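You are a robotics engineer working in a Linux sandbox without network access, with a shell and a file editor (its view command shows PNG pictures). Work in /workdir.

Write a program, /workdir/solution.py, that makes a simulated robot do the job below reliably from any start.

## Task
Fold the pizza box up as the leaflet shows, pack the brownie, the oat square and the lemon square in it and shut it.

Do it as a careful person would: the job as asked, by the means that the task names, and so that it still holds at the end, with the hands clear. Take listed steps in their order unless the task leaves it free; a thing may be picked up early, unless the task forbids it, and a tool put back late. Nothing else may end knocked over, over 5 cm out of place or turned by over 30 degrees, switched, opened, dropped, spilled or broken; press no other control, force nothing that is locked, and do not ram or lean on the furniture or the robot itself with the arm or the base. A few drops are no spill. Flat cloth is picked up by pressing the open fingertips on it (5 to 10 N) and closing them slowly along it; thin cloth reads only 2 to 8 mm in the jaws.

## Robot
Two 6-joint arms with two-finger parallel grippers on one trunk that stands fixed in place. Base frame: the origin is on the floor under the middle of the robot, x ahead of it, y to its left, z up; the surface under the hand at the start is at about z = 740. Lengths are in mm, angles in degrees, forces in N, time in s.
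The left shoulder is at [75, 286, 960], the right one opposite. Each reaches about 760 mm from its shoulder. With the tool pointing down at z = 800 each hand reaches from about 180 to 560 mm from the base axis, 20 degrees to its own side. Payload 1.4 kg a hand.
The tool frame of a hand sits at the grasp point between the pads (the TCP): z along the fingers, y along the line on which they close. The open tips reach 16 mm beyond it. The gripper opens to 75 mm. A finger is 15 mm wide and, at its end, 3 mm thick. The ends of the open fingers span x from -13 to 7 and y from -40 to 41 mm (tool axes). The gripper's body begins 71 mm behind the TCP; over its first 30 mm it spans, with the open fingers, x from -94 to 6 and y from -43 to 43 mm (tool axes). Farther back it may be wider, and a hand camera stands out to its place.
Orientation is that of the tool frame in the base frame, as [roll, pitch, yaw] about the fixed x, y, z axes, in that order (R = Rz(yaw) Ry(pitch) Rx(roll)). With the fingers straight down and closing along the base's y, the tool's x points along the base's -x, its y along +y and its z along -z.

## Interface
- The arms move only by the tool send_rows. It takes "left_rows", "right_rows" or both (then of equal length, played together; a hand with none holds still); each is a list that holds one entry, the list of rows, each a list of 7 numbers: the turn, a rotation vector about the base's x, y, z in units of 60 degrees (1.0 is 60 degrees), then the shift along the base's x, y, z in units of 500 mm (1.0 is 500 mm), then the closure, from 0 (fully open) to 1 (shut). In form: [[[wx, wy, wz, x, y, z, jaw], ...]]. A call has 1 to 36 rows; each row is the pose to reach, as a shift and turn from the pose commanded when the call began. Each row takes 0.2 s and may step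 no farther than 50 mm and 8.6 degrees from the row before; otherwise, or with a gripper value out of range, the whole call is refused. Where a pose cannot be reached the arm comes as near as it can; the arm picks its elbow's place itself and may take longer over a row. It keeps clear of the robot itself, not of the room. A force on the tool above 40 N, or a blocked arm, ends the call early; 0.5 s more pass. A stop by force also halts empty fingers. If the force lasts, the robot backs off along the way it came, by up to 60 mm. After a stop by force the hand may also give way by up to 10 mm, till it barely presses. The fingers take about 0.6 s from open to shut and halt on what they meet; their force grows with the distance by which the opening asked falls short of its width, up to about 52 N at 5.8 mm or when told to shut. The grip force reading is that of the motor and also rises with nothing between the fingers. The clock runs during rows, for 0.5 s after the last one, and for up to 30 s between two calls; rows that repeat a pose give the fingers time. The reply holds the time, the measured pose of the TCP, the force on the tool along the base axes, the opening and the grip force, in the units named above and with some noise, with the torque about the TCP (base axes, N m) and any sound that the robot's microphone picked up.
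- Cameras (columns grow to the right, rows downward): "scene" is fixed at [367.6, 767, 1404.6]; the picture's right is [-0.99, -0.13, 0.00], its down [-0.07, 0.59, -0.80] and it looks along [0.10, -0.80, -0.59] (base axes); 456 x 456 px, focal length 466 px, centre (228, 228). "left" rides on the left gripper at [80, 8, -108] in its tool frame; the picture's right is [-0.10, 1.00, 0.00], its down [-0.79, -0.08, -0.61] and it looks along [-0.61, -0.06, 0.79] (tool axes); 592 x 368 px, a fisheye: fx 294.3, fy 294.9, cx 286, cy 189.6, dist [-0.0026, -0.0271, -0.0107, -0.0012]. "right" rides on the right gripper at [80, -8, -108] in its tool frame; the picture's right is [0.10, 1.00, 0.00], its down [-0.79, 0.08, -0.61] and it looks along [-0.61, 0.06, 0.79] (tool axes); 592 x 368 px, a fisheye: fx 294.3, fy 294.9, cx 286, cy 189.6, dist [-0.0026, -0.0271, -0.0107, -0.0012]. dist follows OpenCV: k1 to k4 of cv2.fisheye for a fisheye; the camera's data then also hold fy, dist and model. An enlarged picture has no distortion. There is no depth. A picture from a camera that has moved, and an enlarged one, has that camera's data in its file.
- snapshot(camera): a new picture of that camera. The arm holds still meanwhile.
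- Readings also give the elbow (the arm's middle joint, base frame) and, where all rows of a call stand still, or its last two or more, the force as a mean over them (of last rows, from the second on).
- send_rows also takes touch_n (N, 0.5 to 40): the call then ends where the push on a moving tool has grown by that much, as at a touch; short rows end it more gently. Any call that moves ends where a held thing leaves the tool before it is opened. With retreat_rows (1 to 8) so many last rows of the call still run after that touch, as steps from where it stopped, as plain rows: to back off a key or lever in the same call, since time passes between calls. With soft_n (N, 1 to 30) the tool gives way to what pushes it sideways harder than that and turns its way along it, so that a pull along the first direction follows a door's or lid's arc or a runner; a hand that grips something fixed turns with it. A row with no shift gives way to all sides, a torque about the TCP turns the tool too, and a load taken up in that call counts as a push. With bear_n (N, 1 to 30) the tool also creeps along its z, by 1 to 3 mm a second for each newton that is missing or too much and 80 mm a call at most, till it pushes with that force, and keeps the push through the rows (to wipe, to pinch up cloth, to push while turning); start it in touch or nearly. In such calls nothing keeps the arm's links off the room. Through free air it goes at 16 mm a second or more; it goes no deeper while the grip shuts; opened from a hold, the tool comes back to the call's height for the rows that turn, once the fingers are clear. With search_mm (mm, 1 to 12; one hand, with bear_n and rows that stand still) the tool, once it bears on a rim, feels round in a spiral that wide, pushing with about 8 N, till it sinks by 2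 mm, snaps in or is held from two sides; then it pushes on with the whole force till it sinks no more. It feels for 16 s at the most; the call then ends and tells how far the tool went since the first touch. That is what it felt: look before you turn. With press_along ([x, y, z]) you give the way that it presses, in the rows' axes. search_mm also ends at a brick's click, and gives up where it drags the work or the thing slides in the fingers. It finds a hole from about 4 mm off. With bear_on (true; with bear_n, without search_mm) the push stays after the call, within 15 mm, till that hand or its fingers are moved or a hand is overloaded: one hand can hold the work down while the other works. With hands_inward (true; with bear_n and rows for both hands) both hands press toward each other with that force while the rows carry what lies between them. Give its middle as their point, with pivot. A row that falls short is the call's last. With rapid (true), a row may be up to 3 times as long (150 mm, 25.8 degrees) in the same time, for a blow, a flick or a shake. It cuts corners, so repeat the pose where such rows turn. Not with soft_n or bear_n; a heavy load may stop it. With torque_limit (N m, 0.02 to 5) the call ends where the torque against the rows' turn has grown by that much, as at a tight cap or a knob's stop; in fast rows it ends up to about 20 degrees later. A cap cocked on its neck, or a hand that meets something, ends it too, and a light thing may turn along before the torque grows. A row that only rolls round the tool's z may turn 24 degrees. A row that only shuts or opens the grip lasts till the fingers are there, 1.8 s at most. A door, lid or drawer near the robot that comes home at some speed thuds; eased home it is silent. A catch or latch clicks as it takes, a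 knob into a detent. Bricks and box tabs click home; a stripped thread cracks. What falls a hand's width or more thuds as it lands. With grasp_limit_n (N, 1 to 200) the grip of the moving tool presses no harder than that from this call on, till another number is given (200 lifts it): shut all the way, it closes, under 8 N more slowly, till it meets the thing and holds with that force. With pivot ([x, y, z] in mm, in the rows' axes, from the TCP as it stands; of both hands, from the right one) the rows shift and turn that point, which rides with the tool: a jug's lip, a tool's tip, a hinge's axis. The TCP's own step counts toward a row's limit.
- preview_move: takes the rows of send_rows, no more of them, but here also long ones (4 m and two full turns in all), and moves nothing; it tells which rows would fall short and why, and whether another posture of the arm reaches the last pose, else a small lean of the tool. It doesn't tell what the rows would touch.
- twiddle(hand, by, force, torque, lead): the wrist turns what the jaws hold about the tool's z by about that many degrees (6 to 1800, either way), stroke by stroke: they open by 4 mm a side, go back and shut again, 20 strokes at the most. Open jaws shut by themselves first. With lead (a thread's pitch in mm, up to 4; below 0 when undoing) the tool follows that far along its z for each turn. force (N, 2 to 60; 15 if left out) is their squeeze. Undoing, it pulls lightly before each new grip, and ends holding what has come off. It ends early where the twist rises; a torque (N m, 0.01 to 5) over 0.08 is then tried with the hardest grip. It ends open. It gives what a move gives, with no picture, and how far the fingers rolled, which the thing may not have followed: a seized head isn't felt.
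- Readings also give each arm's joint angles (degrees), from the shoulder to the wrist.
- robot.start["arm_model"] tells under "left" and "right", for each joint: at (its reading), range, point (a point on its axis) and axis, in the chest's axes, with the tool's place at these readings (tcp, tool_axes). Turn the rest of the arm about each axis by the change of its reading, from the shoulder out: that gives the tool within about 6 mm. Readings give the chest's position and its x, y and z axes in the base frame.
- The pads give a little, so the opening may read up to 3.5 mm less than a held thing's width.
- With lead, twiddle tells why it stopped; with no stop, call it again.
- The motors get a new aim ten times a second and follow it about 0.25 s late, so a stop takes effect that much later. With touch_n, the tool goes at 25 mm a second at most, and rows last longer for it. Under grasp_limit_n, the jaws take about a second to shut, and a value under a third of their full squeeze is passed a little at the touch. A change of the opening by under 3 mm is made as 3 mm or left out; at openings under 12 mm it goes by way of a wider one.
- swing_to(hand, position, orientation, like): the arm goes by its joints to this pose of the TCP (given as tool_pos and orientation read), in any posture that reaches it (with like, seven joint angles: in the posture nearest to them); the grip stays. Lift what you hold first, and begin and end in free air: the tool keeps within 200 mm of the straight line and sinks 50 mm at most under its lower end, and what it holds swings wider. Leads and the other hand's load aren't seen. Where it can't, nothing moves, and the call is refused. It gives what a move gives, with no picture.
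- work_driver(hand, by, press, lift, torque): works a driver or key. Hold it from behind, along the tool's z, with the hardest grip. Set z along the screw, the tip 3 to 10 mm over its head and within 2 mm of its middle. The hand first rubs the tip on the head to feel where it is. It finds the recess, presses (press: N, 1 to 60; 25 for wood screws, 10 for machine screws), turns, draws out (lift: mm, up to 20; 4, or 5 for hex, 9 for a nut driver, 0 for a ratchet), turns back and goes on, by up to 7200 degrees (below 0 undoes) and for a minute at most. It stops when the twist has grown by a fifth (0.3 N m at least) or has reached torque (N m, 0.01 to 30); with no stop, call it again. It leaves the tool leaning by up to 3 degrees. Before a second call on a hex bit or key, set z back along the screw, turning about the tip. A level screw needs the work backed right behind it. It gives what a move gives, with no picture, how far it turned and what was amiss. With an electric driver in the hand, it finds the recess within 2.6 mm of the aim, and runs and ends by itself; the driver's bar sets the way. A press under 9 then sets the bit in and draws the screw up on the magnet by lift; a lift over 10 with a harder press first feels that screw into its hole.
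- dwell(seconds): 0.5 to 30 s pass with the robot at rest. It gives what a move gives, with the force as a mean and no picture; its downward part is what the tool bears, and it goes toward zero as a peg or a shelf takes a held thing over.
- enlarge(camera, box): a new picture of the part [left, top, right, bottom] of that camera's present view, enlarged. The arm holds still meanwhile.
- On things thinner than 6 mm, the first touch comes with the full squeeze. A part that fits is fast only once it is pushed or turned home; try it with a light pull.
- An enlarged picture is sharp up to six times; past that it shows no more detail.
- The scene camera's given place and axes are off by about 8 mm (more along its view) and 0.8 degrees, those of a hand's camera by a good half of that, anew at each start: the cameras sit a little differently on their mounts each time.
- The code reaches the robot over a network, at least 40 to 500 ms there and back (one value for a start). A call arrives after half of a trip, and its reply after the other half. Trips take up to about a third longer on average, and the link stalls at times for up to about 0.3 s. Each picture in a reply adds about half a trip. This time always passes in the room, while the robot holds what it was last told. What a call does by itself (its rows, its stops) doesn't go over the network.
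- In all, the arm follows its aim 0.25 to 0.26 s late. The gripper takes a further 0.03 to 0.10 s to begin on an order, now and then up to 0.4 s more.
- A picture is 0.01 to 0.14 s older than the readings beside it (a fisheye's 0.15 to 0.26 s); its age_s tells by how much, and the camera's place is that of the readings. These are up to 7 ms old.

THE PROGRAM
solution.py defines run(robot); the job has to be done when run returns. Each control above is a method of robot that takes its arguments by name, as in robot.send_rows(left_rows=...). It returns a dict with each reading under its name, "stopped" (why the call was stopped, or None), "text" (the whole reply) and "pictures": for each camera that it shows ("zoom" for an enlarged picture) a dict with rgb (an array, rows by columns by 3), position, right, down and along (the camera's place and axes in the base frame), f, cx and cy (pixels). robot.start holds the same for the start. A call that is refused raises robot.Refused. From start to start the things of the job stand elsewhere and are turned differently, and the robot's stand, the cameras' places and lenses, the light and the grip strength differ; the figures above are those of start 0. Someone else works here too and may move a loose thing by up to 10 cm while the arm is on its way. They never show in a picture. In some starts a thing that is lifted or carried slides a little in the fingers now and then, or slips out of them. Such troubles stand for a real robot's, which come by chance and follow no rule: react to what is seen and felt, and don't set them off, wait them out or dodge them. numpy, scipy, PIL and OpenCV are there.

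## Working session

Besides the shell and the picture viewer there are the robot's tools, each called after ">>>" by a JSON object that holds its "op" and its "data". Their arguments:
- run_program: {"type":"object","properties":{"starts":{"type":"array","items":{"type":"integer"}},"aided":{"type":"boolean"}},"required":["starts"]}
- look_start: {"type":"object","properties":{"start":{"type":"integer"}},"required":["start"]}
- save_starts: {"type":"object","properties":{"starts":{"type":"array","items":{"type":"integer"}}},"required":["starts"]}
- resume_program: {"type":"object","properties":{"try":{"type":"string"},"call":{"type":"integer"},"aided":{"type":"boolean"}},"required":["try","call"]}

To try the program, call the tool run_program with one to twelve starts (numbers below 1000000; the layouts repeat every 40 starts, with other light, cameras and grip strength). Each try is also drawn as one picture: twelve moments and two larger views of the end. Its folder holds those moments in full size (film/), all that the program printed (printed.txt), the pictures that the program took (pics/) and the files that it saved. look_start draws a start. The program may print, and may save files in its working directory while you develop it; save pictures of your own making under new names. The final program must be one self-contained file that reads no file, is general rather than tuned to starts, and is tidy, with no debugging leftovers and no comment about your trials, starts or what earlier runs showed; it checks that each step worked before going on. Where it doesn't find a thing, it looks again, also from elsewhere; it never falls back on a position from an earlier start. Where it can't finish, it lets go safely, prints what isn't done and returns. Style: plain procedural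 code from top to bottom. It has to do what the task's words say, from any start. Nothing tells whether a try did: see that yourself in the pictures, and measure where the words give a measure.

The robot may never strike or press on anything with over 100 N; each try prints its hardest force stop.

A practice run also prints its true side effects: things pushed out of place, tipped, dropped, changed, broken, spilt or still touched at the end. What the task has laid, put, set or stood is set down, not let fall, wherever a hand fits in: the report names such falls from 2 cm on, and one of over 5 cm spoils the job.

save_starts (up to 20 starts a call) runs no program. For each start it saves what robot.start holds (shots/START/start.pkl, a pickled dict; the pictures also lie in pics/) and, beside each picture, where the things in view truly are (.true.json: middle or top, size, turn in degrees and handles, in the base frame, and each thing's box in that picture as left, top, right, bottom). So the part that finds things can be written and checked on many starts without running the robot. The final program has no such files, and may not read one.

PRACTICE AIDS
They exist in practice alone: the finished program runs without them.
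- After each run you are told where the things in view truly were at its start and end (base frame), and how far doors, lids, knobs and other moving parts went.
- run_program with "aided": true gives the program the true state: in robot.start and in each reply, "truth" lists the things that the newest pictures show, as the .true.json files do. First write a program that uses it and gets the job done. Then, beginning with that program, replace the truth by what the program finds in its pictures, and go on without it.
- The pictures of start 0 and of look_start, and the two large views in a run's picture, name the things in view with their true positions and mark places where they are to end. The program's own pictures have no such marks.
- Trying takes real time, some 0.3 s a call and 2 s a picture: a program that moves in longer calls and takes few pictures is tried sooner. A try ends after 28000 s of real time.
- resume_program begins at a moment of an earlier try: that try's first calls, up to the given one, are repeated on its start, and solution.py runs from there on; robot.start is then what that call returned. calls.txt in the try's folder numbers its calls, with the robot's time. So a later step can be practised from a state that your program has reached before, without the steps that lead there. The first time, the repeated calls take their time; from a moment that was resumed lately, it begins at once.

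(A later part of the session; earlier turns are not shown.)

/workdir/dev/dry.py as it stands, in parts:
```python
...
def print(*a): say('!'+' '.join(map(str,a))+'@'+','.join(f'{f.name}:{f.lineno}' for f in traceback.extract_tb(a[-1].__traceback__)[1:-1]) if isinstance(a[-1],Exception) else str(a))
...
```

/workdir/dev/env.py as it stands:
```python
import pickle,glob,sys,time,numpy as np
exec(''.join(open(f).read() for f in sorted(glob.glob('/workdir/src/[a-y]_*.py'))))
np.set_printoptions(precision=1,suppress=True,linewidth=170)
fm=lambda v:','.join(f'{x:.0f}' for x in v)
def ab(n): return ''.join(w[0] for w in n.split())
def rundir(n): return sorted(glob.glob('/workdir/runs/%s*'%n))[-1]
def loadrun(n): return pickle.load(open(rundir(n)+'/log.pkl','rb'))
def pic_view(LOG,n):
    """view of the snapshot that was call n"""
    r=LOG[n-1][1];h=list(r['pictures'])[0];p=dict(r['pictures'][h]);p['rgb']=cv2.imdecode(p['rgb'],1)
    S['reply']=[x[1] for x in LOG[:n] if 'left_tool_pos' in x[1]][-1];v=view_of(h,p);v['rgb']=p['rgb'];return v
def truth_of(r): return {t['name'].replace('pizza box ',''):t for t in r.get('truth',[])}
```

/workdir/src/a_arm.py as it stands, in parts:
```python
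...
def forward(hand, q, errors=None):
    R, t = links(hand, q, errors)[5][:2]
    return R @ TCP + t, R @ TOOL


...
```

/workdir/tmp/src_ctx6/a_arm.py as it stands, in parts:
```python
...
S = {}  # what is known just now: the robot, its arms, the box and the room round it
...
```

```bash
cd /workdir; awk 'NR%6==1' tmp/mon.txt | head -20; python3 dev/sum.py 059 0 9 13 27 34 39 | sed 's/ d[-0-9,]*//g; s/the force on the tool passed its limit at//g; s/flap://g'
```

```text
17:16 379 1 1.54 1.50 1.01 3/127 9359
17:19 1159 33 0.54 0.96 0.88 1/160 9480
17:22 1922 33 2.94 1.50 1.07 3/160 9536
17:25 1907 33 0.59 1.00 0.95 3/161 9591
17:28 1957 33 0.56 0.80 0.88 1/162 9648
17:31 2093 33 0.70 0.71 0.82 2/162 9703
17:34 2330 33 1.07 0.83 0.84 4/161 9758
17:38 1706 25 0.53 0.71 0.79 3/152 9831
17:41 1600 21 0.99 0.75 0.79 2/148 9896
17:44 1460 17 1.43 1.07 0.92 3/145 9961
17:47 1033 13 0.74 0.93 0.89 1/138 10024
17:50 1034 13 0.98 0.96 0.91 2/139 10080
17:53 784 9 0.37 0.75 0.85 1/137 10146
17:56 618 6 0.25 0.51 0.73 1/134 10200
17:59 601 5 0.02 0.29 0.60 1/130 10263
18:02 598 5 0.02 0.17 0.50 1/130 10318
18:05 588 5 0.18 0.18 0.44 1/130 10373
18:08 579 5 0.12 0.16 0.39 1/130 10427
18:11 580 5 0.02 0.09 0.32 1/130 10481
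[0] 
 |0 gauge [ 0.7 -2.8  0.2] edge 278.0 275.0 410,71,-52 
 |47 ls r 57{q91 ls7/8} ls r 75{q91 ls38/38} ls r 81{q90 ls56/57} ls r 87{q84 ls73/74} ls r 93{q84 ls81/80} rs l 104{q82 rs-2/3} rs l 119!Setback: stopped in row 2 (left hand): the force on the tool 123BAD{q81 rs46/38} rs l 129{q73 rs51/52} rs D(396,94,-55>418,74,-90) 136{q83} l 142{q80 rs57/57} rs l 145!Setback: stopped in row 27 (left hand): the held thing left the 149{q83 rs71/71} rs l 155{q80 rs81/81} 
 |155 ear:mm l 168{q82 ls81/81 lfe47/49} ear:mm l 180{q83 ls79/79 lfe90/88} ear:1m r 193BAD{q57 rs80/80 rfe3/56} ear:1m r 205{q85 rs77/77 rfe86/86} ear:m1 l 218{q78 ls77/76 lbe90/90} ear:11 l 230{q84 rs76/76 rbe86/87} 
 |230 tip: l 238{q81 fw13/18 wt4/1 iw5/0} roll: l 248!Setback: the inner wall is notown 253BAD{q77 fw51/52 wt20/39 iw30/12} roll: r 260!Setback: stopped in row 15 (right hand): the held thing left the 266BAD{q68 fw49/52 wt26/23 iw35/9 rs81/65 rfe85/75} roll: r 268 left hand out of reach, approached as 270MOVED 277!Setback: the inner wall is notown 282BAD{q68 fw32/52 wt44/15 iw58/10} roll: r 298BAD{q76 fw50/53 wt42/36 iw55/68 rs66/82 rfe75/86} roll: l 305!Setback: stopped in row 14 (left hand): the held thing left the 309 right hand out of reach, approached as 309!Setback: an arm fell short 313BAD{q58 fw38/52 wt30/10 iw40/35 ls80/64 lfe88/82} roll: r 320!Setback: stopped in row 14 (right hand): the held thing left the 329BAD{q75 fw46/52 wt40/9 iw53/34 lfe82/88 rs81/65 rfe86/73} raise Unfinished('the front walloes not lock') <run_path>.Unfinished: the front walloes not lock 329 end t816 cpu109 480,120,-98
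[13] 
 |0 gauge [ 1.5 -3.9  0.7] edge 166.0 125.0 310,122,-95 
 |46 ls D(310,122,-95>355,137,-95) 54{q90} l 72{q88 ls39/37} ls l 75!Setback: stopped in row 20 (left hand): the force on the tool 79{q88 ls45/44} ls l 85{q88 ls57/56} ls l 91{q82 ls75/75} ls l 97{q81 ls83/83} rs D(350,104,-91>355,134,-90) 104{q88} l 114{q90 rs9/11} rs l 132{q90 rs41/42} rs l 135!Setback: stopped in row 21 (left hand): the force on the tool 139BAD{q37 rs69/46} rs l 142!Setback: stopped in row 17 (left hand): the force on the tool 146{q87 rs46/46} rs l 149!Setback: stopped in row 20 (left hand): the force on the tool 153BAD{q81 rs53/47} rs l 159{q86 rs58/58} rs l 165{q86 rs75/75} rs l 171{q83 rs83/83} 
 |171 ear:mm l 184BAD{q79 ls82/83 lfe94/47} ear:mm l 186MOVED 187!Setback: stopped in row 8 (right hand): the arm was blocked (hand 191{q84 ls83/83 lfe44/47} ear:mm l 203{q85 ls82/82 lfe48/50} ear:mm D(371,215,-102>355,135,-90) 211{q88} l 224{q89 ls83/83 lfe51/52} ear:mm l 236{q90 ls83/83 lfe52/53} raise Unfinished('the %soes not stay folded' % name) <run_path>.Unfinished: the left front earoes not stay folded 236 end t544 cpu68 360,151,-98
[27] 
 |0 gauge [ 3.5  2.  -0.1] edge 166.0 125.0 272,172,-92 
 |46 ls D(272,172,-92>355,240,-92) 54{q90} l 64{q89 ls11/8} ls l 70!Setback: stopped in row 7 (left hand): the force on the tool 74{q88 ls17/16} ls l 78!Setback: stopped in row 5 (left hand): the force on the tool 82{q88 ls18/17} ls l 96{q88 ls41/40} ls l 102{q88 ls55/54} ls l 108{q82 ls75/75} ls l 114{q76 ls82/83 lbe-1/-7} rs l 124{q90 rs0/3} rs l 142{q90 rs35/35} rs l 145!Setback: stopped in row 18 (left hand): the force on the tool 149{q87 rs39/36} rs l 155{q87 rs57/56} rs l 161{q87 rs76/75} rs l 167{q85 rs84/83} 
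 |167 ear:mm D(353,253,-92>415,195,-66) 174{q88} l 178 right hand out of reach, approached as 188{q83 ls83/83 lfe48/49} ear:mm D(419,196,-70>355,180,-78) 196{q87} l 209{q85 ls80/80 lfe90/86} ear:1m r 222{q82 rs84/83 rfe27/25} ear:1m r 234{q84 rs84/83 rfe40/38} ear:1m r 246{q84 rs84/83 rfe54/51} ear:1m r 258BAD{q89 rs79/79 rfe96/86} ear:m1 l 271{q87 ls80/80 lbe87/88} ear:11 l 283BAD{q88 rs78/78 rbe0/90} 
 |283 tip: l 291{q85 fw19/17 wt0/1 iw0/0} roll: r 298!Setback: stopped in row 12 (right hand): the held thing left the 304BAD{q77 fw48/50 wt22/32 iw29/62} roll: D(375,163,-71>385,210,-78) 307!Setback: the side wall is not in the jaws 310{q74} D(375,162,-71>385,210,-78) 313!Setback: the side wall is not in the jaws 316{q69} D(375,161,-71>385,210,-78) 319!Setback: the side wall is not in the jaws 322{q71} D(375,161,-71>385,210,-78) 325!Setback: the side wall is not in the jaws 328{q73} D(375,161,-71>385,210,-78) 331!Setback: the side wall is not in the jaws 334{q73} raise Unfinished('the armso not reach the box') <run_path>.Unfinished: the armso not reach the box 334 end t975 cpu599 372,161,-71
[34] 
 |0 gauge [ 0.3 -1.   0.3] edge 230.0 225.0 347,98,-90 
 |46 ls l 65{q86 ls39/37} ls l 71{q88 ls42/40} ls l 77{q88 ls55/54} ls l 83{q85 ls75/74} ls l 86!Setback: stopped in row 18 (left hand): the force on the tool 90BAD{q69 ls81/74} ls l 96{q80 ls83/83} rs l 114{q88 rs36/35} rs l 120{q76 rs55/55} rs l 126{q75 rs73/74} rs l 129!Setback: stopped in row 19 (left hand): the force on the tool 133{q76 rs74/74} rs l 139{q74 rs82/82} 
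 |139 ear:mm l 152{q79 ls82/83 lfe48/50} ear:mm l 164{q87 ls79/79 lfe90/86} ear:1m r 177BAD{q58 rs82/82 rfe7/19} ear:1m r 189{q82 rs83/82 rfe39/38} ear:1m r 201{q88 rs83/82 rfe53/52} ear:1m r 213{q78 rs82/82 rfe53/53} ear:1m r 225{q89 rs82/82 rfe55/54} raise Unfinished('the %soes not stay folded' % name) <run_path>.Unfinished: the right front earoes not stay folded 225 end t560 cpu74 375,67,-82
[39] 
 |0 gauge [ 3.  -7.5 -0.4] edge 186.0 175.0 376,236,-79 
 |90 ls l 101{q90 ls10/9} ls l 119{q90 ls40/38} ls l 125{q89 ls56/56} ls l 131{q85 ls76/76} ls l 137{q87 ls83/83} rs l 155{q88 rs35/34} rs l 161{q88 rs53/51} rs l 167{q89 rs77/76} 
 |167 ear:mm D(380,240,-79>400,135,-90) 174{q83} l 178!Setback: stopped in row 8 (right hand): the arm was blocked; the 182{q88 ls83/83 lfe-5/-5} ear:mm l 194{q87 ls82/83 lfe46/47} ear:mm l 206{q89 ls82/81 lfe94/89} ear:1m r 219{q88 rs77/76 rfe14/13} ear:1m D(407,131,-94>400,150,-90) 226{q85} r 238{q88 rs77/76 rfe24/23} ear:1m r 250BAD{q81 rs77/76 rfe98/51} ear:1m r 262{q89 rs77/76 rfe56/56} ear:1m r 274{q88 rs77/76 rfe58/58} raise Unfinished('the %soes not stay folded' % name) <run_path>.Unfinished: the right front earoes not stay folded 274 end t682 cpu105 403,136,-84
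[9] 
 |0 gauge [ 2.  -8.8  0.1] edge 182.0 175.0 442,189,-76 
 |46 ls l 57{q90 ls2/0} ls l 67{q90 ls11/10} ls l 85{q90 ls38/37} ls l 91{q88 ls53/52} ls l 97{q86 ls72/72} ls l 103{q73 ls82/82} rs l 113{q90 rs10/9} rs l 131{q90 rs39/37} rs l 137{q88 rs55/53} rs l 143{q87 rs76/75} rs l 149{q84 rs80/82} 
 |149 ear:mm l 153 right hand out of reach, approached as 153!Setback: an arm fell short 157{q85 ls79/80 lfe-6/-4} ear:mm l 160 right hand out of reach, approached as 170{q82 ls81/82 lfe47/48} ear:mm l 173 right hand out of reach, approached as 183BAD{q67 ls75/76 lfe92/87} ear:1m r 196{q86 rs83/82 rfe61/59} ear:1m r 208{q86 rs80/80 rfe89/89} ear:m1 l 221{q82 ls75/76 lbe89/88} ear:11 l 233{q84 rs77/77 rbe84/86} 
 |233 tip: l 241{q74 fw14/18 wt4/1 iw4/0} roll: D(452,205,-77>385,180,-90) 248{q88} r 257!Setback: the inner wall is notown 262BAD{q82 fw47/51 wt17/49 iw23/9} roll: r 270!Setback: stopped in row 14 (right hand): the held thing left the 278BAD{q72 fw49/50 wt17/24 iw22/6 rs82/66 rfe89/74} roll: r 285!Setback: stopped in row 14 (right hand): the held thing left the 291BAD{q80 fw48/51 wt19/26 iw26/7} roll: D(415,179,-88>385,150,-90) 294!Setback: the side wall is not in the jaws 297{q86} r 304!Setback: stopped in row 14 (right hand): the held thing left the 310BAD{q78 fw48/51 wt19/27 iw26/7} roll: D(416,166,-88>385,150,-90) 313!Setback: the side wall is not in the jaws 316{q86} D(412,166,-89>385,150,-90) 319!Setback: the side wall is not in the jaws 322{q84} D(412,166,-89>385,150,-90) 325!Setback: the side wall is not in the jaws 328{q84} D(412,166,-89>385,150,-90) 331!Setback: the side wall is not in the jaws 334{q84} D(412,166,-89>385,150,-90) 337!Setback: the side wall is not in the jaws 340{q85 lfe82/87} r 347!Setback: stopped in row 14 (right hand): the held thing left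 the 355BAD{q81 fw48/51 wt19/27 iw26/7 lfe82/87} roll: D(415,140,-82>385,150,-90) 362{q86} r 371!Setback: the inner wall is notown 376BAD{q80 fw43/50 wt30/20 iw41/6} raise Unfinished('the front walloes not lock') <run_path>.Unfinished: the front walloes not lock 376 end t945 cpu136 390,171,-90
```

```bash
cd /workdir; sh(){ awk -v a=$2 -v b=$3 '{n=($1=="!!")?$2:$1} n>=a && n<=b' runs/059_start$1/out.txt | cut -c1-190; }; sh 13 171 184; sh 13 225 236; sh 34 139 164; sh 34 201 213
```

```text
171 look l q0.83 d-2,-1,0 rs83/83 | 366,217,-101 
171 ===== folding the ears in cpu52
171 => plan_ear -1 -1
171 planned left score 18 n1 cpu1 t404 366,212,-100
174 glance r ok before -2,-1,0 after -2,1,0
175   . r -45,45,3 e-2,4,2 F-1,-0,-7 w0.0 | 366,217,-101 
177 glance l ok before -2,1,0 after -1,1,0
178   . l -67,-77,29 e10,-21,3 F-3,4,-3 w45.4 | 367,221,-103 lfe85 ls92
179   . l -76,-59,24 e11,-36,10 F-2,3,-6 w14.2 | 369,218,-102 
180   . l -67,-115,75 e-1,2,0 F0,0,3 w44.8 | 369,217,-101 lfe47 ls83
182   . r -46,44,73 e-5,2,-0 F0,-0,0 w0.0 | 369,217,-101 
184 look BAD r q0.79 d0,-0,-1 ls82/83 lfe94/47 | 369,217,-101 
184 => plan_ear -1 -1
184 planned left score 16 n1 cpu1 t435 370,213,-100
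226 glance r ok before 1,-1,-1 after -1,1,-1
227   . r 45,112,3 e2,2,3 F-0,-1,-14 w0.0 | 355,144,-94 
229 glance l ok before -1,1,-1 after -1,-2,-1
230   . l -67,-73,28 e3,-17,5 F-2,4,-2 w39.5 | 359,150,-97 lfe92 ls87
231   . l -79,-58,23 e8,-29,11 F-2,4,-5 w14.6 | 360,150,-97 ls90
232   . l -67,-115,74 e7,-2,4 F-1,1,4 w44.6 | 360,151,-98 lfe53 ls83
234   . r 43,112,73 e0,1,0 F1,-1,4 w0.0 | 360,151,-98 
236 look r q0.90 d1,0,0 ls83/83 lfe52/53 | 360,151,-98 
236 end t544 cpu68 360,151,-98 
139 look l q0.74 d-0,0,-0 rs82/82 | 353,88,-91 
139 ===== folding the ears in cpu41
139 => plan_ear -1 -1
139 planned left score 30 n1 cpu2 t343 353,87,-91
142 glance r ok before -0,0,-0 after -0,2,0
143   . r -0,112,3 e-3,1,4 F-2,1,-14 w0.0 | 353,88,-91 
145 glance l ok before -0,2,0 after 1,1,-0
146   . l -67,-77,29 e-1,-16,3 F-2,4,-0 w44.0 | 357,96,-95 lfe89 ls91
147   . l -76,-59,24 e7,-27,11 F-2,4,-5 w13.3 | 357,100,-97 lfe94
148   . l -68,-115,75 e2,-1,0 F-1,1,3 w44.8 | 357,100,-97 lfe50
150   . r -1,111,73 e-2,1,0 F-0,0,-0 w0.0 | 356,100,-97 ls83
152 look r q0.79 d0,2,0 ls82/83 lfe48/50 | 356,100,-97 
152 => plan_ear -1 -1
152 planned left score 30 n1 cpu2 t375 357,101,-96
154 glance r ok before 0,2,0 after -1,2,0
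155   . r -0,112,3 e-1,2,3 F-2,1,-14 w0.0 | 356,100,-97 
157 glance l ok before -1,2,0 after 1,1,0
158   . l -67,-75,28 e-2,10,-1 F-1,1,1 w42.5 | 356,100,-97 lfe138
159   . l -77,-59,24 e-1,-3,-1 F0,1,0 w12.9 | 356,100,-97 lfe166 ls80
160   . l -67,-115,74 e-0,-0,1 F0,0,3 w44.0 | 356,100,-97 lfe86
162   . r -1,111,73 e1,1,-1 F0,0,0 w0.0 | 356,100,-96 
164 look r q0.87 d1,1,-1 ls79/79 lfe90/86 | 356,100,-96 
164 => plan_ear 1 -1
164 planned right score 30 n1 cpu4 t402 358,100,-96
201 look l q0.88 d-0,0,0 rs83/82 rfe53/52 | 367,76,-86 
201 => plan_ear 1 -1
201 planned right score 30 n1 cpu3 t500 367,75,-85
203 glance l ok before -0,0,0 after -0,-2,1
204   . l 0,112,3 e-1,5,6 F2,1,-17 w0.0 | 367,75,-86 
206 glance r ok before -0,-1,1 after -0,2,0
207   . r 67,-73,28 e4,-17,5 F1,4,-2 w40.0 | 371,70,-83 rfe96 rs84
208   . r 79,-58,23 e-2,-30,12 F0,4,-8 w14.8 | 372,70,-83 rfe89 rs90
209   . r 67,-115,74 e-2,-2,-1 F0,1,2 w44.0 | 372,71,-83 rfe53
211   . l 2,112,73 e-0,1,3 F0,-0,-0 w0.0 | 371,70,-83 rs82
213 look l q0.78 d0,2,-0 rs82/82 rfe53/53 | 371,70,-83 
213 => plan_ear 1 -1
213 planned right score 30 n1 cpu3 t530 371,71,-83
```

```bash
cd /workdir; python3 dev/sum.py 059 6 24 | sed 's/ d[-0-9,]*//g; s/the force on the tool passed its limit at//g; s/flap://g'
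```

```text
[24] 
 |0 gauge [ 3.4  3.  -0.7] edge 166.0 125.0 381,66,-123 
 |46 ls l 57{q89 ls12/10} ls l 75{q88 ls41/40} ls l 81{q87 ls58/57} ls l 87{q85 ls75/74} ls l 93{q65 ls83/82} rs l 103{q91 rs0/0} rs l 113{q92 rs6/4} rs l 131{q89 rs34/35} rs l 134!Setback: stopped in row 14 (left hand): the force on the tool 138{q88 rs38/35} rs l 141!Setback: stopped in row 16 (left hand): the force on the tool 145{q88 rs38/35} rs l 148!Setback: stopped in row 19 (left hand): the force on the tool 152BAD{q41 rs61/40} rs l 158{q87 rs61/59} rs l 164{q87 rs77/75} rs l 170{q87 rs83/83} 
 |170 ear:mm D(403,93,-126>355,93,-102) 177{q88} l 190BAD{q84 ls78/78 lfe96/87} ear:1m r 203{q84 rs84/83 rfe9/8} ear:1m r 215{q85 rs84/83 rfe14/13} ear:1m r 227BAD{q81 rs84/83 rfe16/22} ear:1m r 239{q84 rs84/83 rfe51/49} ear:1m r 251BAD{q86 rs78/77 rfe96/89} ear:m1 l 264{q84 ls79/79 lbe89/88} ear:11 r 277{q87 rs77/77 rbe89/90} 
 |277 tip: r 285{q79 fw13/18 wt4/0 iw4/0} roll: D(361,90,-98>400,130,-90) 293{q88} r 299 right hand out of reach, approached as 300 right hand out of reach, approached as 300!Setback: an arm fell short 307{q78 fw18/18 wt0/0 iw0/0} roll: r 313 right hand out of reach, approached as 314 right hand out of reach, approached as 314!Setback: an arm fell short 316 right hand out of reach, approached as 320{q77 fw14/14 wt0/0 iw0/0} roll: r 331!Setback: stopped in row 16 (left hand): the force on the tool 337BAD{q81 fw69/89 wt2/87 iw0/92} 
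 |337 lf D(404,115,-90>240,130,-90) 345{q82} l 355{q86 lf-2/0} lf l 365{q87 lf0/3} lf l 379!Setback: stopped in row 23 (left hand): the arm was blocked (hand 383BAD{q81 lf19/24} lf l 393{q88 lf33/28} lf l 396!Setback: stopped in row 24 (left hand): the arm was blocked (hand 400{q82 lf50/48} lf l 403!Setback: stopped in row 28 (left hand): the arm was blocked (hand 407{q83 lf69/68} lf D(207,125,-89>240,130,-90) 414{q78} l 420{q78 lf96/95} rlw l 426!Setback: stopped in row 7 (left hand): the arm was blocked (hand 430{q69 rlw-4/0} rlw l 440{q85 rlw4/0} rlw l 450{q83 rlw4/0} rlw l 460{q71 rlw-4/0} rlw l 470{q69 rlw-4/0} rlw l 476!Setback: stopped in row 7 (left hand): the arm was blocked (hand 480{q69 rlw-4/0} rlw l 486!Setback: stopped in row 7 (left hand): the arm was blocked (hand 490{q68 rlw-4/0} rlw l 500{q68 rlw-4/0} rlw l 510{q66 rlw-4/0} rlw l 520{q73 rlw-4/0} rlw l 530{q73 rlw-4/0} rlw l 540{q72 rlw-4/0} rlw l 550{q76 rlw-4/0} rlw l 560{q75 rlw-4/0} raise Unfinished('the %soes not stay folded' % name) <run_path>.Unfinished: the right lid wingoes not stay folded 560 end t1398 cpu175 257,105,-97
[6] 
 |0 gauge [ 0.5 -1.9  0. ] edge 166.0 125.0 327,216,-101 
 |46 ls l 57{q90 ls13/10} ls l 71{q89 ls37/36} ls l 77{q87 ls54/53} ls l 83{q84 ls74/74} ls l 89{q81 ls82/82} rs l 107{q89 rs35/35} rs l 113{q86 rs41/38} rs l 119{q88 rs58/57} rs l 125{q88 rs76/76} rs l 131{q77 rs84/84 rfe0/-10 rbe-0/-10} 
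 |131 ear:mm D(340,241,-102>415,240,-78) 138{q88} l 151BAD{q77 ls83/83 lfe94/47} ear:mm l 163BAD{q87 ls82/83 lfe94/87} ear:1m D(424,245,-81>370,195,-78) 171{q88} r 183{q86 rs85/84 rfe16/15} ear:1m r 195{q87 rs86/84 rfe38/38} ear:1m r 207{q86 rs85/84 rfe53/52} ear:1m r 219{q83 rs81/79 rfe90/89} ear:m1 l 232{q81 ls79/80 lbe90/88} ear:11 l 244{q87 rs78/78 rbe86/87} 
 |244 tip: l 252{q87 fw18/18 wt0/1 iw0/0} roll: r 263 heard: click, click 268{q79 fw89/90 wt88/81 iw92/98} 
 |268 lf D(374,180,-70>255,180,-90) 276{q78 wt88/81 iw92/98} l 286{q86 wt88/81 iw92/98 lf8/7} lf l 304{q83 wt88/81 iw92/98 lf42/40} lf l 310{q82 wt88/81 iw92/98 lf44/42} lf l 316{q88 wt88/81 iw92/98 lf54/52} lf D(220,180,-90>255,180,-90) 323{q78 wt88/81 iw92/98} l 329{q69 wt88/81 iw92/98 lf75/74} lf l 335{q63 wt88/81 iw92/98 lf94/94} rlw l 345{q76 wt88/81 iw92/98 rlw9/10} rlw l 363{q67 wt88/81 iw92/98 rlw40/40} rlw l 369{q52 wt88/81 iw92/98 rlw46/45} rlw l 375{q61 wt88/81 iw92/98 rlw55/53} llw l 385{q82 wt88/81 iw92/98 llw10/9} llw l 403{q83 wt88/81 iw92/98 llw42/41} llw l 409{q78 wt88/81 iw92/98 llw54/53} 
 |409 raise: D(248,190,-87>365,165,-90) 416{q74 wt88/81 iw92/98} r 432{q74 wt88/79 iw92/100 bw35/34 l9/9} 
 |432 444{q59 wt88/79 iw92/100} cake:4 l cake:3 r cake:4 r 472{q64 wt88/79 iw92/100} 475{q84 wt88/79 iw92/100} 
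 |475 wings: D(361,232,-86>315,135,-66) 483{q63 wt88/79 iw92/100} D(311,137,-66>315,135,-78) 490{q61 wt88/79 iw92/100} b 495MOVED 520BAD{q15 wt88/79 iw92/100 bw90/39 l92/9 llw91/53 rlw91/53} 522BAD{q74 wt88/79 iw92/100 bw35/39 l14/9 llw53/53 rlw56/53} wings: D(168,108,-80>315,135,-78) 530{q53 wt88/79 iw92/100} b 533MOVED 560BAD{q13 wt88/79 iw92/100 bw0/39 l0/9 llw58/53 rlw58/53} 562BAD{q80 wt88/79 iw92/100 bw35/39 l15/9 llw59/53 rlw58/53} wings: D(177,104,-76>315,135,-78) 570{q71 wt88/79 iw92/100} b 573MOVED 600BAD{q32 wt88/79 iw92/100 bw90/40 l7/9 llw58/53 rlw56/53} 602BAD{q53 wt88/79 iw92/100 bw33/40 l16/9 llw57/53 rlw58/53} wings: D(175,137,-64>315,135,-78) 610{q72 wt88/79 iw92/100} b 613MOVED 640BAD{q32 wt88/79 iw92/100 bw19/39 l12/9 llw58/53 rlw57/53} 642BAD{q57 wt88/79 iw92/100 bw38/39 l15/9 llw58/53 rlw54/53} wings: D(184,131,-58>315,135,-78) 650{q67 wt88/79 iw92/100} b 653MOVED 680BAD{q13 wt88/79 iw92/100 bw0/42 l0/10 llw58/53 rlw58/53} 682BAD{q81 wt88/79 iw92/100 bw42/42 l11/10 llw58/53 rlw58/53} wings: D(178,116,-75>315,135,-78) 690{q70 wt88/79 iw92/100} b 693MOVED 720BAD{q20 wt88/78 iw92/100 bw0/42 l0/10 llw58/53 rlw58/53} 722BAD{q81 wt88/78 iw92/100 bw42/42 l11/10 llw59/53 rlw58/53} wings: D(178,128,-74>315,135,-78) 730{q68 wt88/78 iw92/100} b 733MOVED 777BAD{q28 wt88/78 iw92/100 bw90/46 l36/24 llw58/45 rlw60/42} 779BAD{q76 wt88/78 iw92/100 bw44/46 l26/24 llw56/45 rlw58/42} wings: D(219,129,-82>315,150,-90) 787{q70 wt88/78 iw92/100} b 820BAD{q69 wt88/78 iw92/100 bw92/52 l78/24 llw91/48 rlw91/47} raise Unfinished('the lidoes not stay shut') <run_path>.Unfinished: the lidoes not stay shut 820 end t1901 cpu234 299,137,-88
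```

```bash
cd /workdir; sh(){ awk -v a=$2 -v b=$3 '{n=($1=="!!")?$2:$1} n>=a && n<=b' runs/059_start$1/out.txt | grep -v 'glance\|=>' | cut -c1-150; }; sh 34 167 173; sh 34 179 184; echo; sh 24 181 186; sh 24 193 199;  sh 24 242 247; echo; sh 39 209 214; echo;  sh 9 186 191; sh 9 211 216;  sh 9 224 228; echo; sh 6 141 146; sh 6 222 227; sh 6 235 239; python3 - <<'E'
exec(open('/workdir/dev/env.py').read())
for s in (0,6,9,13,24,27,34,39):
    L=pickle.load(open(f'/workdir/runs/059_start{s}/log.pkl','rb'));o=[]
    lines=[l.split() for l in open(f'/workdir/runs/059_start{s}/out.txt')]
    for i,l in enumerate(lines):
        if l[1:3]==['=>','plan_ear']:
            pl=[m for m in lines[i:] if m[1]=='planned'][0];n=int(pl[0]);h=pl[2]
            gl=[m for m in lines[i:] if m[1]=='glance' and int(m[0])>n and m[2]==h[0]][0];st=L[int(gl[0])-1][2]
            S.update(st);R=S['place'][1].T@forward(h,S[h]['aim'])[1]
            lk=[m for m in lines[i:] if m[1]=='look' and int(m[0])>n][0]
            o.append(f"{l[3]},{l[4]}{h[0]} p{np.degrees(np.arcsin(R[1,2])):.0f}>"+[x for x in lk if 'e' in x[:3] and '/' in x][0].split('/')[1])
    print(s,' '.join(o))
E
```

```text
168   . l -45,112,3 e-0,3,4 F1,-0,-18 w0.0 | 356,100,-96 
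171   . r 67,-77,28 e16,-10,-1 F0,3,-0 w44.0 | 360,93,-93 rfe19 rs71
172   . r 76,-59,24 e10,-26,8 F-2,4,-6 w12.9 | 361,93,-93 rs87
173   . r 67,-115,75 e0,0,-2 F0,0,2 w44.0 | 360,93,-93 
180   . l 0,112,3 e-3,5,4 F2,0,-17 w0.0 | 360,93,-93 
183   . r 67,-75,28 e-4,-10,7 F2,4,-2 w42.9 | 364,85,-89 rfe86 rs89
184   . r 77,-59,24 e-11,-23,13 F1,4,-6 w12.9 | 364,83,-89 rfe97 rs92

181   . r -0,112,3 e-3,-7,1 F-1,1,-14 w0.0 | 358,89,-102 
184   . l -67,-77,29 e-0,14,-0 F-1,1,2 w44.0 | 358,89,-102 lfe138 ls84
185   . l -76,-59,24 e1,-2,-1 F-0,0,0 w12.1 | 358,89,-102 lfe167
186   . l -67,-115,75 e4,1,2 F-0,1,3 w44.4 | 358,89,-102 lfe87 ls78
194   . l 0,112,3 e1,2,9 F1,-1,-17 w0.0 | 358,89,-102 
197   . r 67,-77,28 e13,6,-4 F1,1,4 w44.0 | 358,89,-102 rfe8
198   . r 75,-59,24 e3,-2,-1 F-0,0,1 w13.2 | 358,89,-102 
199   . r 67,-115,74 e1,-4,-3 F1,1,6 w44.4 | 358,89,-102 
242   . l 0,112,3 e-2,6,9 F2,-1,-17 w0.0 | 356,76,-98 
245   . r 66,-73,27 e5,3,-2 F1,1,3 w39.6 | 356,76,-98 rfe135 rs81
246   . r 79,-58,23 e1,-7,-2 F1,2,4 w13.4 | 356,76,-98 rfe166 rs79
247   . r 66,-115,73 e0,-6,0 F0,1,4 w44.2 | 356,76,-98 rfe89

210   . l 0,112,3 e1,1,3 F2,2,-17 w0.0 | 406,141,-94 
213   . r 70,-77,32 e11,14,-3 F0,0,1 w43.8 | 406,141,-94 rfe13
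214   . r 79,-59,25 e2,-0,0 F-0,0,-0 w13.0 | 406,141,-94 

187   . l 0,112,3 e-0,4,0 F2,2,-16 w0.0 | 452,216,-78 
190   . r 67,-66,28 e-0,-16,6 F1,5,-4 w43.7 | 453,215,-78 rfe95 rs77
191   . r 75,-49,24 e-2,-33,13 F-1,6,-10 w13.7 | 453,215,-78 rs85
212   . r 45,-112,3 e-5,-4,4 F-1,2,-16 w0.0 | 454,215,-78 
215   . l -70,71,32 e-7,-17,-7 F-0,-0,0 w43.7 | 454,215,-78 lbe145 ls79
216   . l -79,53,25 e1,1,-0 F-0,-0,0 w12.1 | 454,215,-78 lbe168 ls83
224   . r -0,-112,3 e-6,0,4 F0,0,-9 w0.0 | 454,215,-78 
227   . l 68,71,29 e5,-11,-5 F1,-1,0 w43.7 | 454,215,-77 rbe137
228   . l 76,53,24 e-1,5,0 F0,-1,0 w12.1 | 454,215,-77 rbe166 rs83

142   . r 45,-112,3 e-5,-5,1 F-2,3,-14 w0.0 | 416,242,-78 
145   . l -68,-77,29 e11,-16,6 F-4,4,-3 w44.5 | 419,241,-80 lfe88 ls87
146   . l -76,-59,24 e9,-31,12 F-2,4,-7 w14.3 | 420,241,-80 ls91
223   . r 45,-112,3 e-6,-1,4 F-2,2,-18 w0.0 | 380,181,-69 
226   . l -67,61,28 e-7,-17,0 F-0,-0,-2 w44.2 | 380,181,-70 lbe151 ls80
227   . l -75,44,24 e2,-0,1 F-0,0,-1 w11.7 | 380,181,-70 lbe171 ls85
235   . r -45,-112,3 e-5,-3,4 F-3,2,-14 w0.0 | 380,181,-70 
238   . l 68,66,30 e6,-9,-2 F1,-1,0 w43.9 | 380,183,-69 rbe141
239   . l 77,48,24 e-2,4,1 F0,-0,-1 w12.2 | 380,183,-69 rbe170Traceback (most recent call last):
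  File "<stdin>", line 7, in <module>
IndexError: list index out of range
```

```bash
cd /workdir; sh(){ awk -v a=$2 -v b=$3 '{n=($1=="!!")?$2:$1} n>=a && n<=b' runs/059_start$1/out.txt | grep -v 'glance\|=>' | cut -c1-170; }; sh 6 252 265; echo; sh 24 320 333; echo; sh 0 238 260; echo; sh 9 248 270; echo; sh 27 291 299
```

```text
252 look l q0.87 d-1,2,-0 fw18/18 wt0/1 iw0/0 | 378,182,-69 
252 planned right score 30 n1 cpu2 t641 378,182,-69
255   . l -35,10,3 e-1,3,2 F2,-0,-24 w0.0 | 378,182,-69 bw0
258   . r 35,-44,51 e-3,2,-4 F1,-1,-4 w62.7 | 378,182,-69 fw91 iw46 lfe96 ls85 rfe96 wt59
259   . r 35,-73,17 e6,2,-7 F-1,-0,-3 w8.6 | 378,182,-70 iw112 lfe90 ls88 rfe90 rs88 wt68
260   . r 35,-73,17 e6,1,-8 F-1,-0,-3 w9.1 | 378,182,-70 
261   . l -34,10,73 e0,-0,0 F0,0,1 w0.0 | 378,182,-70 
!! 263 heard: click, click
263   . l -48,-75,52 e-4,2,-2 F1,-0,-32 w0.0 | 377,181,-70 iw98 wt82
264   . l -48,-75,102 e-1,2,1 F-1,0,1 w0.0 | 377,181,-70 

320 look l q0.77 d-2,-0,-0 fw14/14 wt0/0 iw0/0 | 401,116,-89 
320 planned right score 25 n1 cpu5 t810 403,119,-90
323   . l 0,30,3 e-3,-4,6 F2,-2,-25 w0.0 | 400,112,-89 
326   . r 35,-44,51 e0,1,7 F-3,2,-11 w62.3 | 400,112,-89 fw93 iw17 lfe112 ls83 rfe112 wt63
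327   . r 35,-73,17 e0,2,6 F-4,2,-10 w8.8 | 400,112,-89 fw90 iw110 lfe90 ls88 rfe90 rs88 wt70
328   . r 35,-73,17 e0,2,6 F-4,2,-10 w8.8 | 400,112,-89 
329   . l -3,30,73 e0,-1,-5 F-2,-0,1 w0.0 | 400,112,-89 
!! 331 heard: click, click stopped in row 16 (left hand): the force on the tool passed its limit at 43 N (the readings are from after the stop); the commanded pose is now
331 PRINT Setback: stopped in row 16 (left hand): the force on the tool passed its limit at 43 N (the readings are from after the stop); the commanded pose is now the mea
332   . l -46,-91,129 e-6,6,-7 F-1,-0,5 w0.0 | 401,112,-89 iw92 wt89

238 look l q0.81 d-1,-0,1 fw13/18 wt4/1 iw5/0 | 429,130,-100 
238 planned left score 30 n1 cpu5 t582 429,127,-99
242   . r 35,30,3 e-3,-1,4 F-2,1,-17 w0.0 | 429,130,-100 
245   . l -35,-44,51 e3,6,10 F1,2,-11 w62.0 | 429,130,-100 fw95 iw19 lfe120 ls78 rfe120 rs78 wt54
246   . l -35,-73,17 e3,29,39 F8,7,-28 w10.2 | 429,130,-100 fw93 iw22 lfe121 ls82 rs83 wt62
247   . l -35,-73,17 e4,25,37 F8,7,-28 w0.0 | 430,130,-100 iw19 ls84 rfe122 rs84 wt68
248   . r 33,31,73 e-0,0,-2 F1,0,1 w0.0 | 430,130,-100 
248 PRINT Setback: the inner wall is not down
249   . l -32,-77,89 e-1,-2,2 F-1,-0,0 w0.0 | 439,130,-101 fw62 iw12 lfe88 ls81 rfe86 rs82 wt40
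250   . r 33,31,134 e0,1,-8 F2,-1,3 w0.0 | 439,130,-101 
253 look BAD l q0.77 d2,1,0 fw51/52 wt20/39 iw30/12 | 449,123,-101 fw52 wt39
253 planned right score 30 n1 cpu3 t633 450,120,-101
256   . l -35,30,3 e-4,7,1 F1,1,-20 w0.0 | 446,121,-100 
259   . r 35,-59,78 e12,14,-12 F1,-1,2 w62.0 | 446,121,-100 
!! 260 stopped in row 15 (right hand): the held thing left the tool; the commanded pose is now the measured one
260 PRINT Setback: stopped in row 15 (right hand): the held thing left the tool; the commanded pose is now the measured one

248 look l q0.88 d-2,1,-1  | 385,189,-89 
248 planned right score 20 n3 cpu7 t612 385,181,-90
251   . l 20,50,3 e-1,1,-0 F2,2,-22 w0.0 | 385,189,-89 
254   . r 35,-44,51 e-0,2,11 F-3,1,-12 w62.0 | 385,189,-89 fw94 iw16 lfe117 rfe117 rs79 wt56
255   . r 35,-73,17 e-6,8,35 F-8,2,-19 w9.0 | 386,189,-89 fw91 iw11 lfe101 ls89 rfe101 rs89 wt84
256   . r 35,-73,17 e-9,9,36 F-7,2,-17 w0.0 | 386,189,-89 iw8
257   . l 20,49,73 e1,0,-0 F-0,-0,1 w0.0 | 386,189,-89 
257 PRINT Setback: the inner wall is not down
258   . l 20,49,143 e1,-2,-3 F-1,-0,3 w0.0 | 386,190,-89 
259   . r 32,-77,89 e1,-1,-4 F1,0,2 w0.0 | 398,191,-88 fw55 lfe87 ls82 rfe89 rs83 wt50
262 look BAD r q0.82 d2,-1,-1 fw47/51 wt17/49 iw23/9 | 406,190,-86 fw51
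262 planned right score 30 n1 cpu3 t654 408,181,-86
266   . l -35,10,3 e0,2,-1 F1,2,-22 w0.0 | 406,190,-86 
269   . r 35,-56,75 e8,11,-6 F1,-1,1 w61.6 | 406,190,-86 
!! 270 stopped in row 14 (right hand): the held thing left the tool; the commanded pose is now the measured one
270 PRINT Setback: stopped in row 14 (right hand): the held thing left the tool; the commanded pose is now the measured one

291 look l q0.85 d-3,-2,-0 fw19/17 wt0/1 iw0/0 | 373,161,-68 
291 planned right score 30 n1 cpu2 t733 374,161,-68
294   . l -35,10,3 e-2,4,3 F1,-1,-22 w0.0 | 373,161,-68 
297   . r 35,-44,51 e-2,4,1 F0,-0,-6 w62.4 | 373,161,-68 fw91 iw26 lfe105 ls86 rfe104 rs86 wt66
!! 298 stopped in row 12 (right hand): the held thing left the tool; the commanded pose is now the measured one
298 PRINT Setback: stopped in row 12 (right hand): the held thing left the tool; the commanded pose is now the measured one
299   . l -35,13,73 e25,5,44 F2,0,-16 w0.0 | 375,161,-68 iw114 lfe90 ls88 rfe90 rs88 wt61
```

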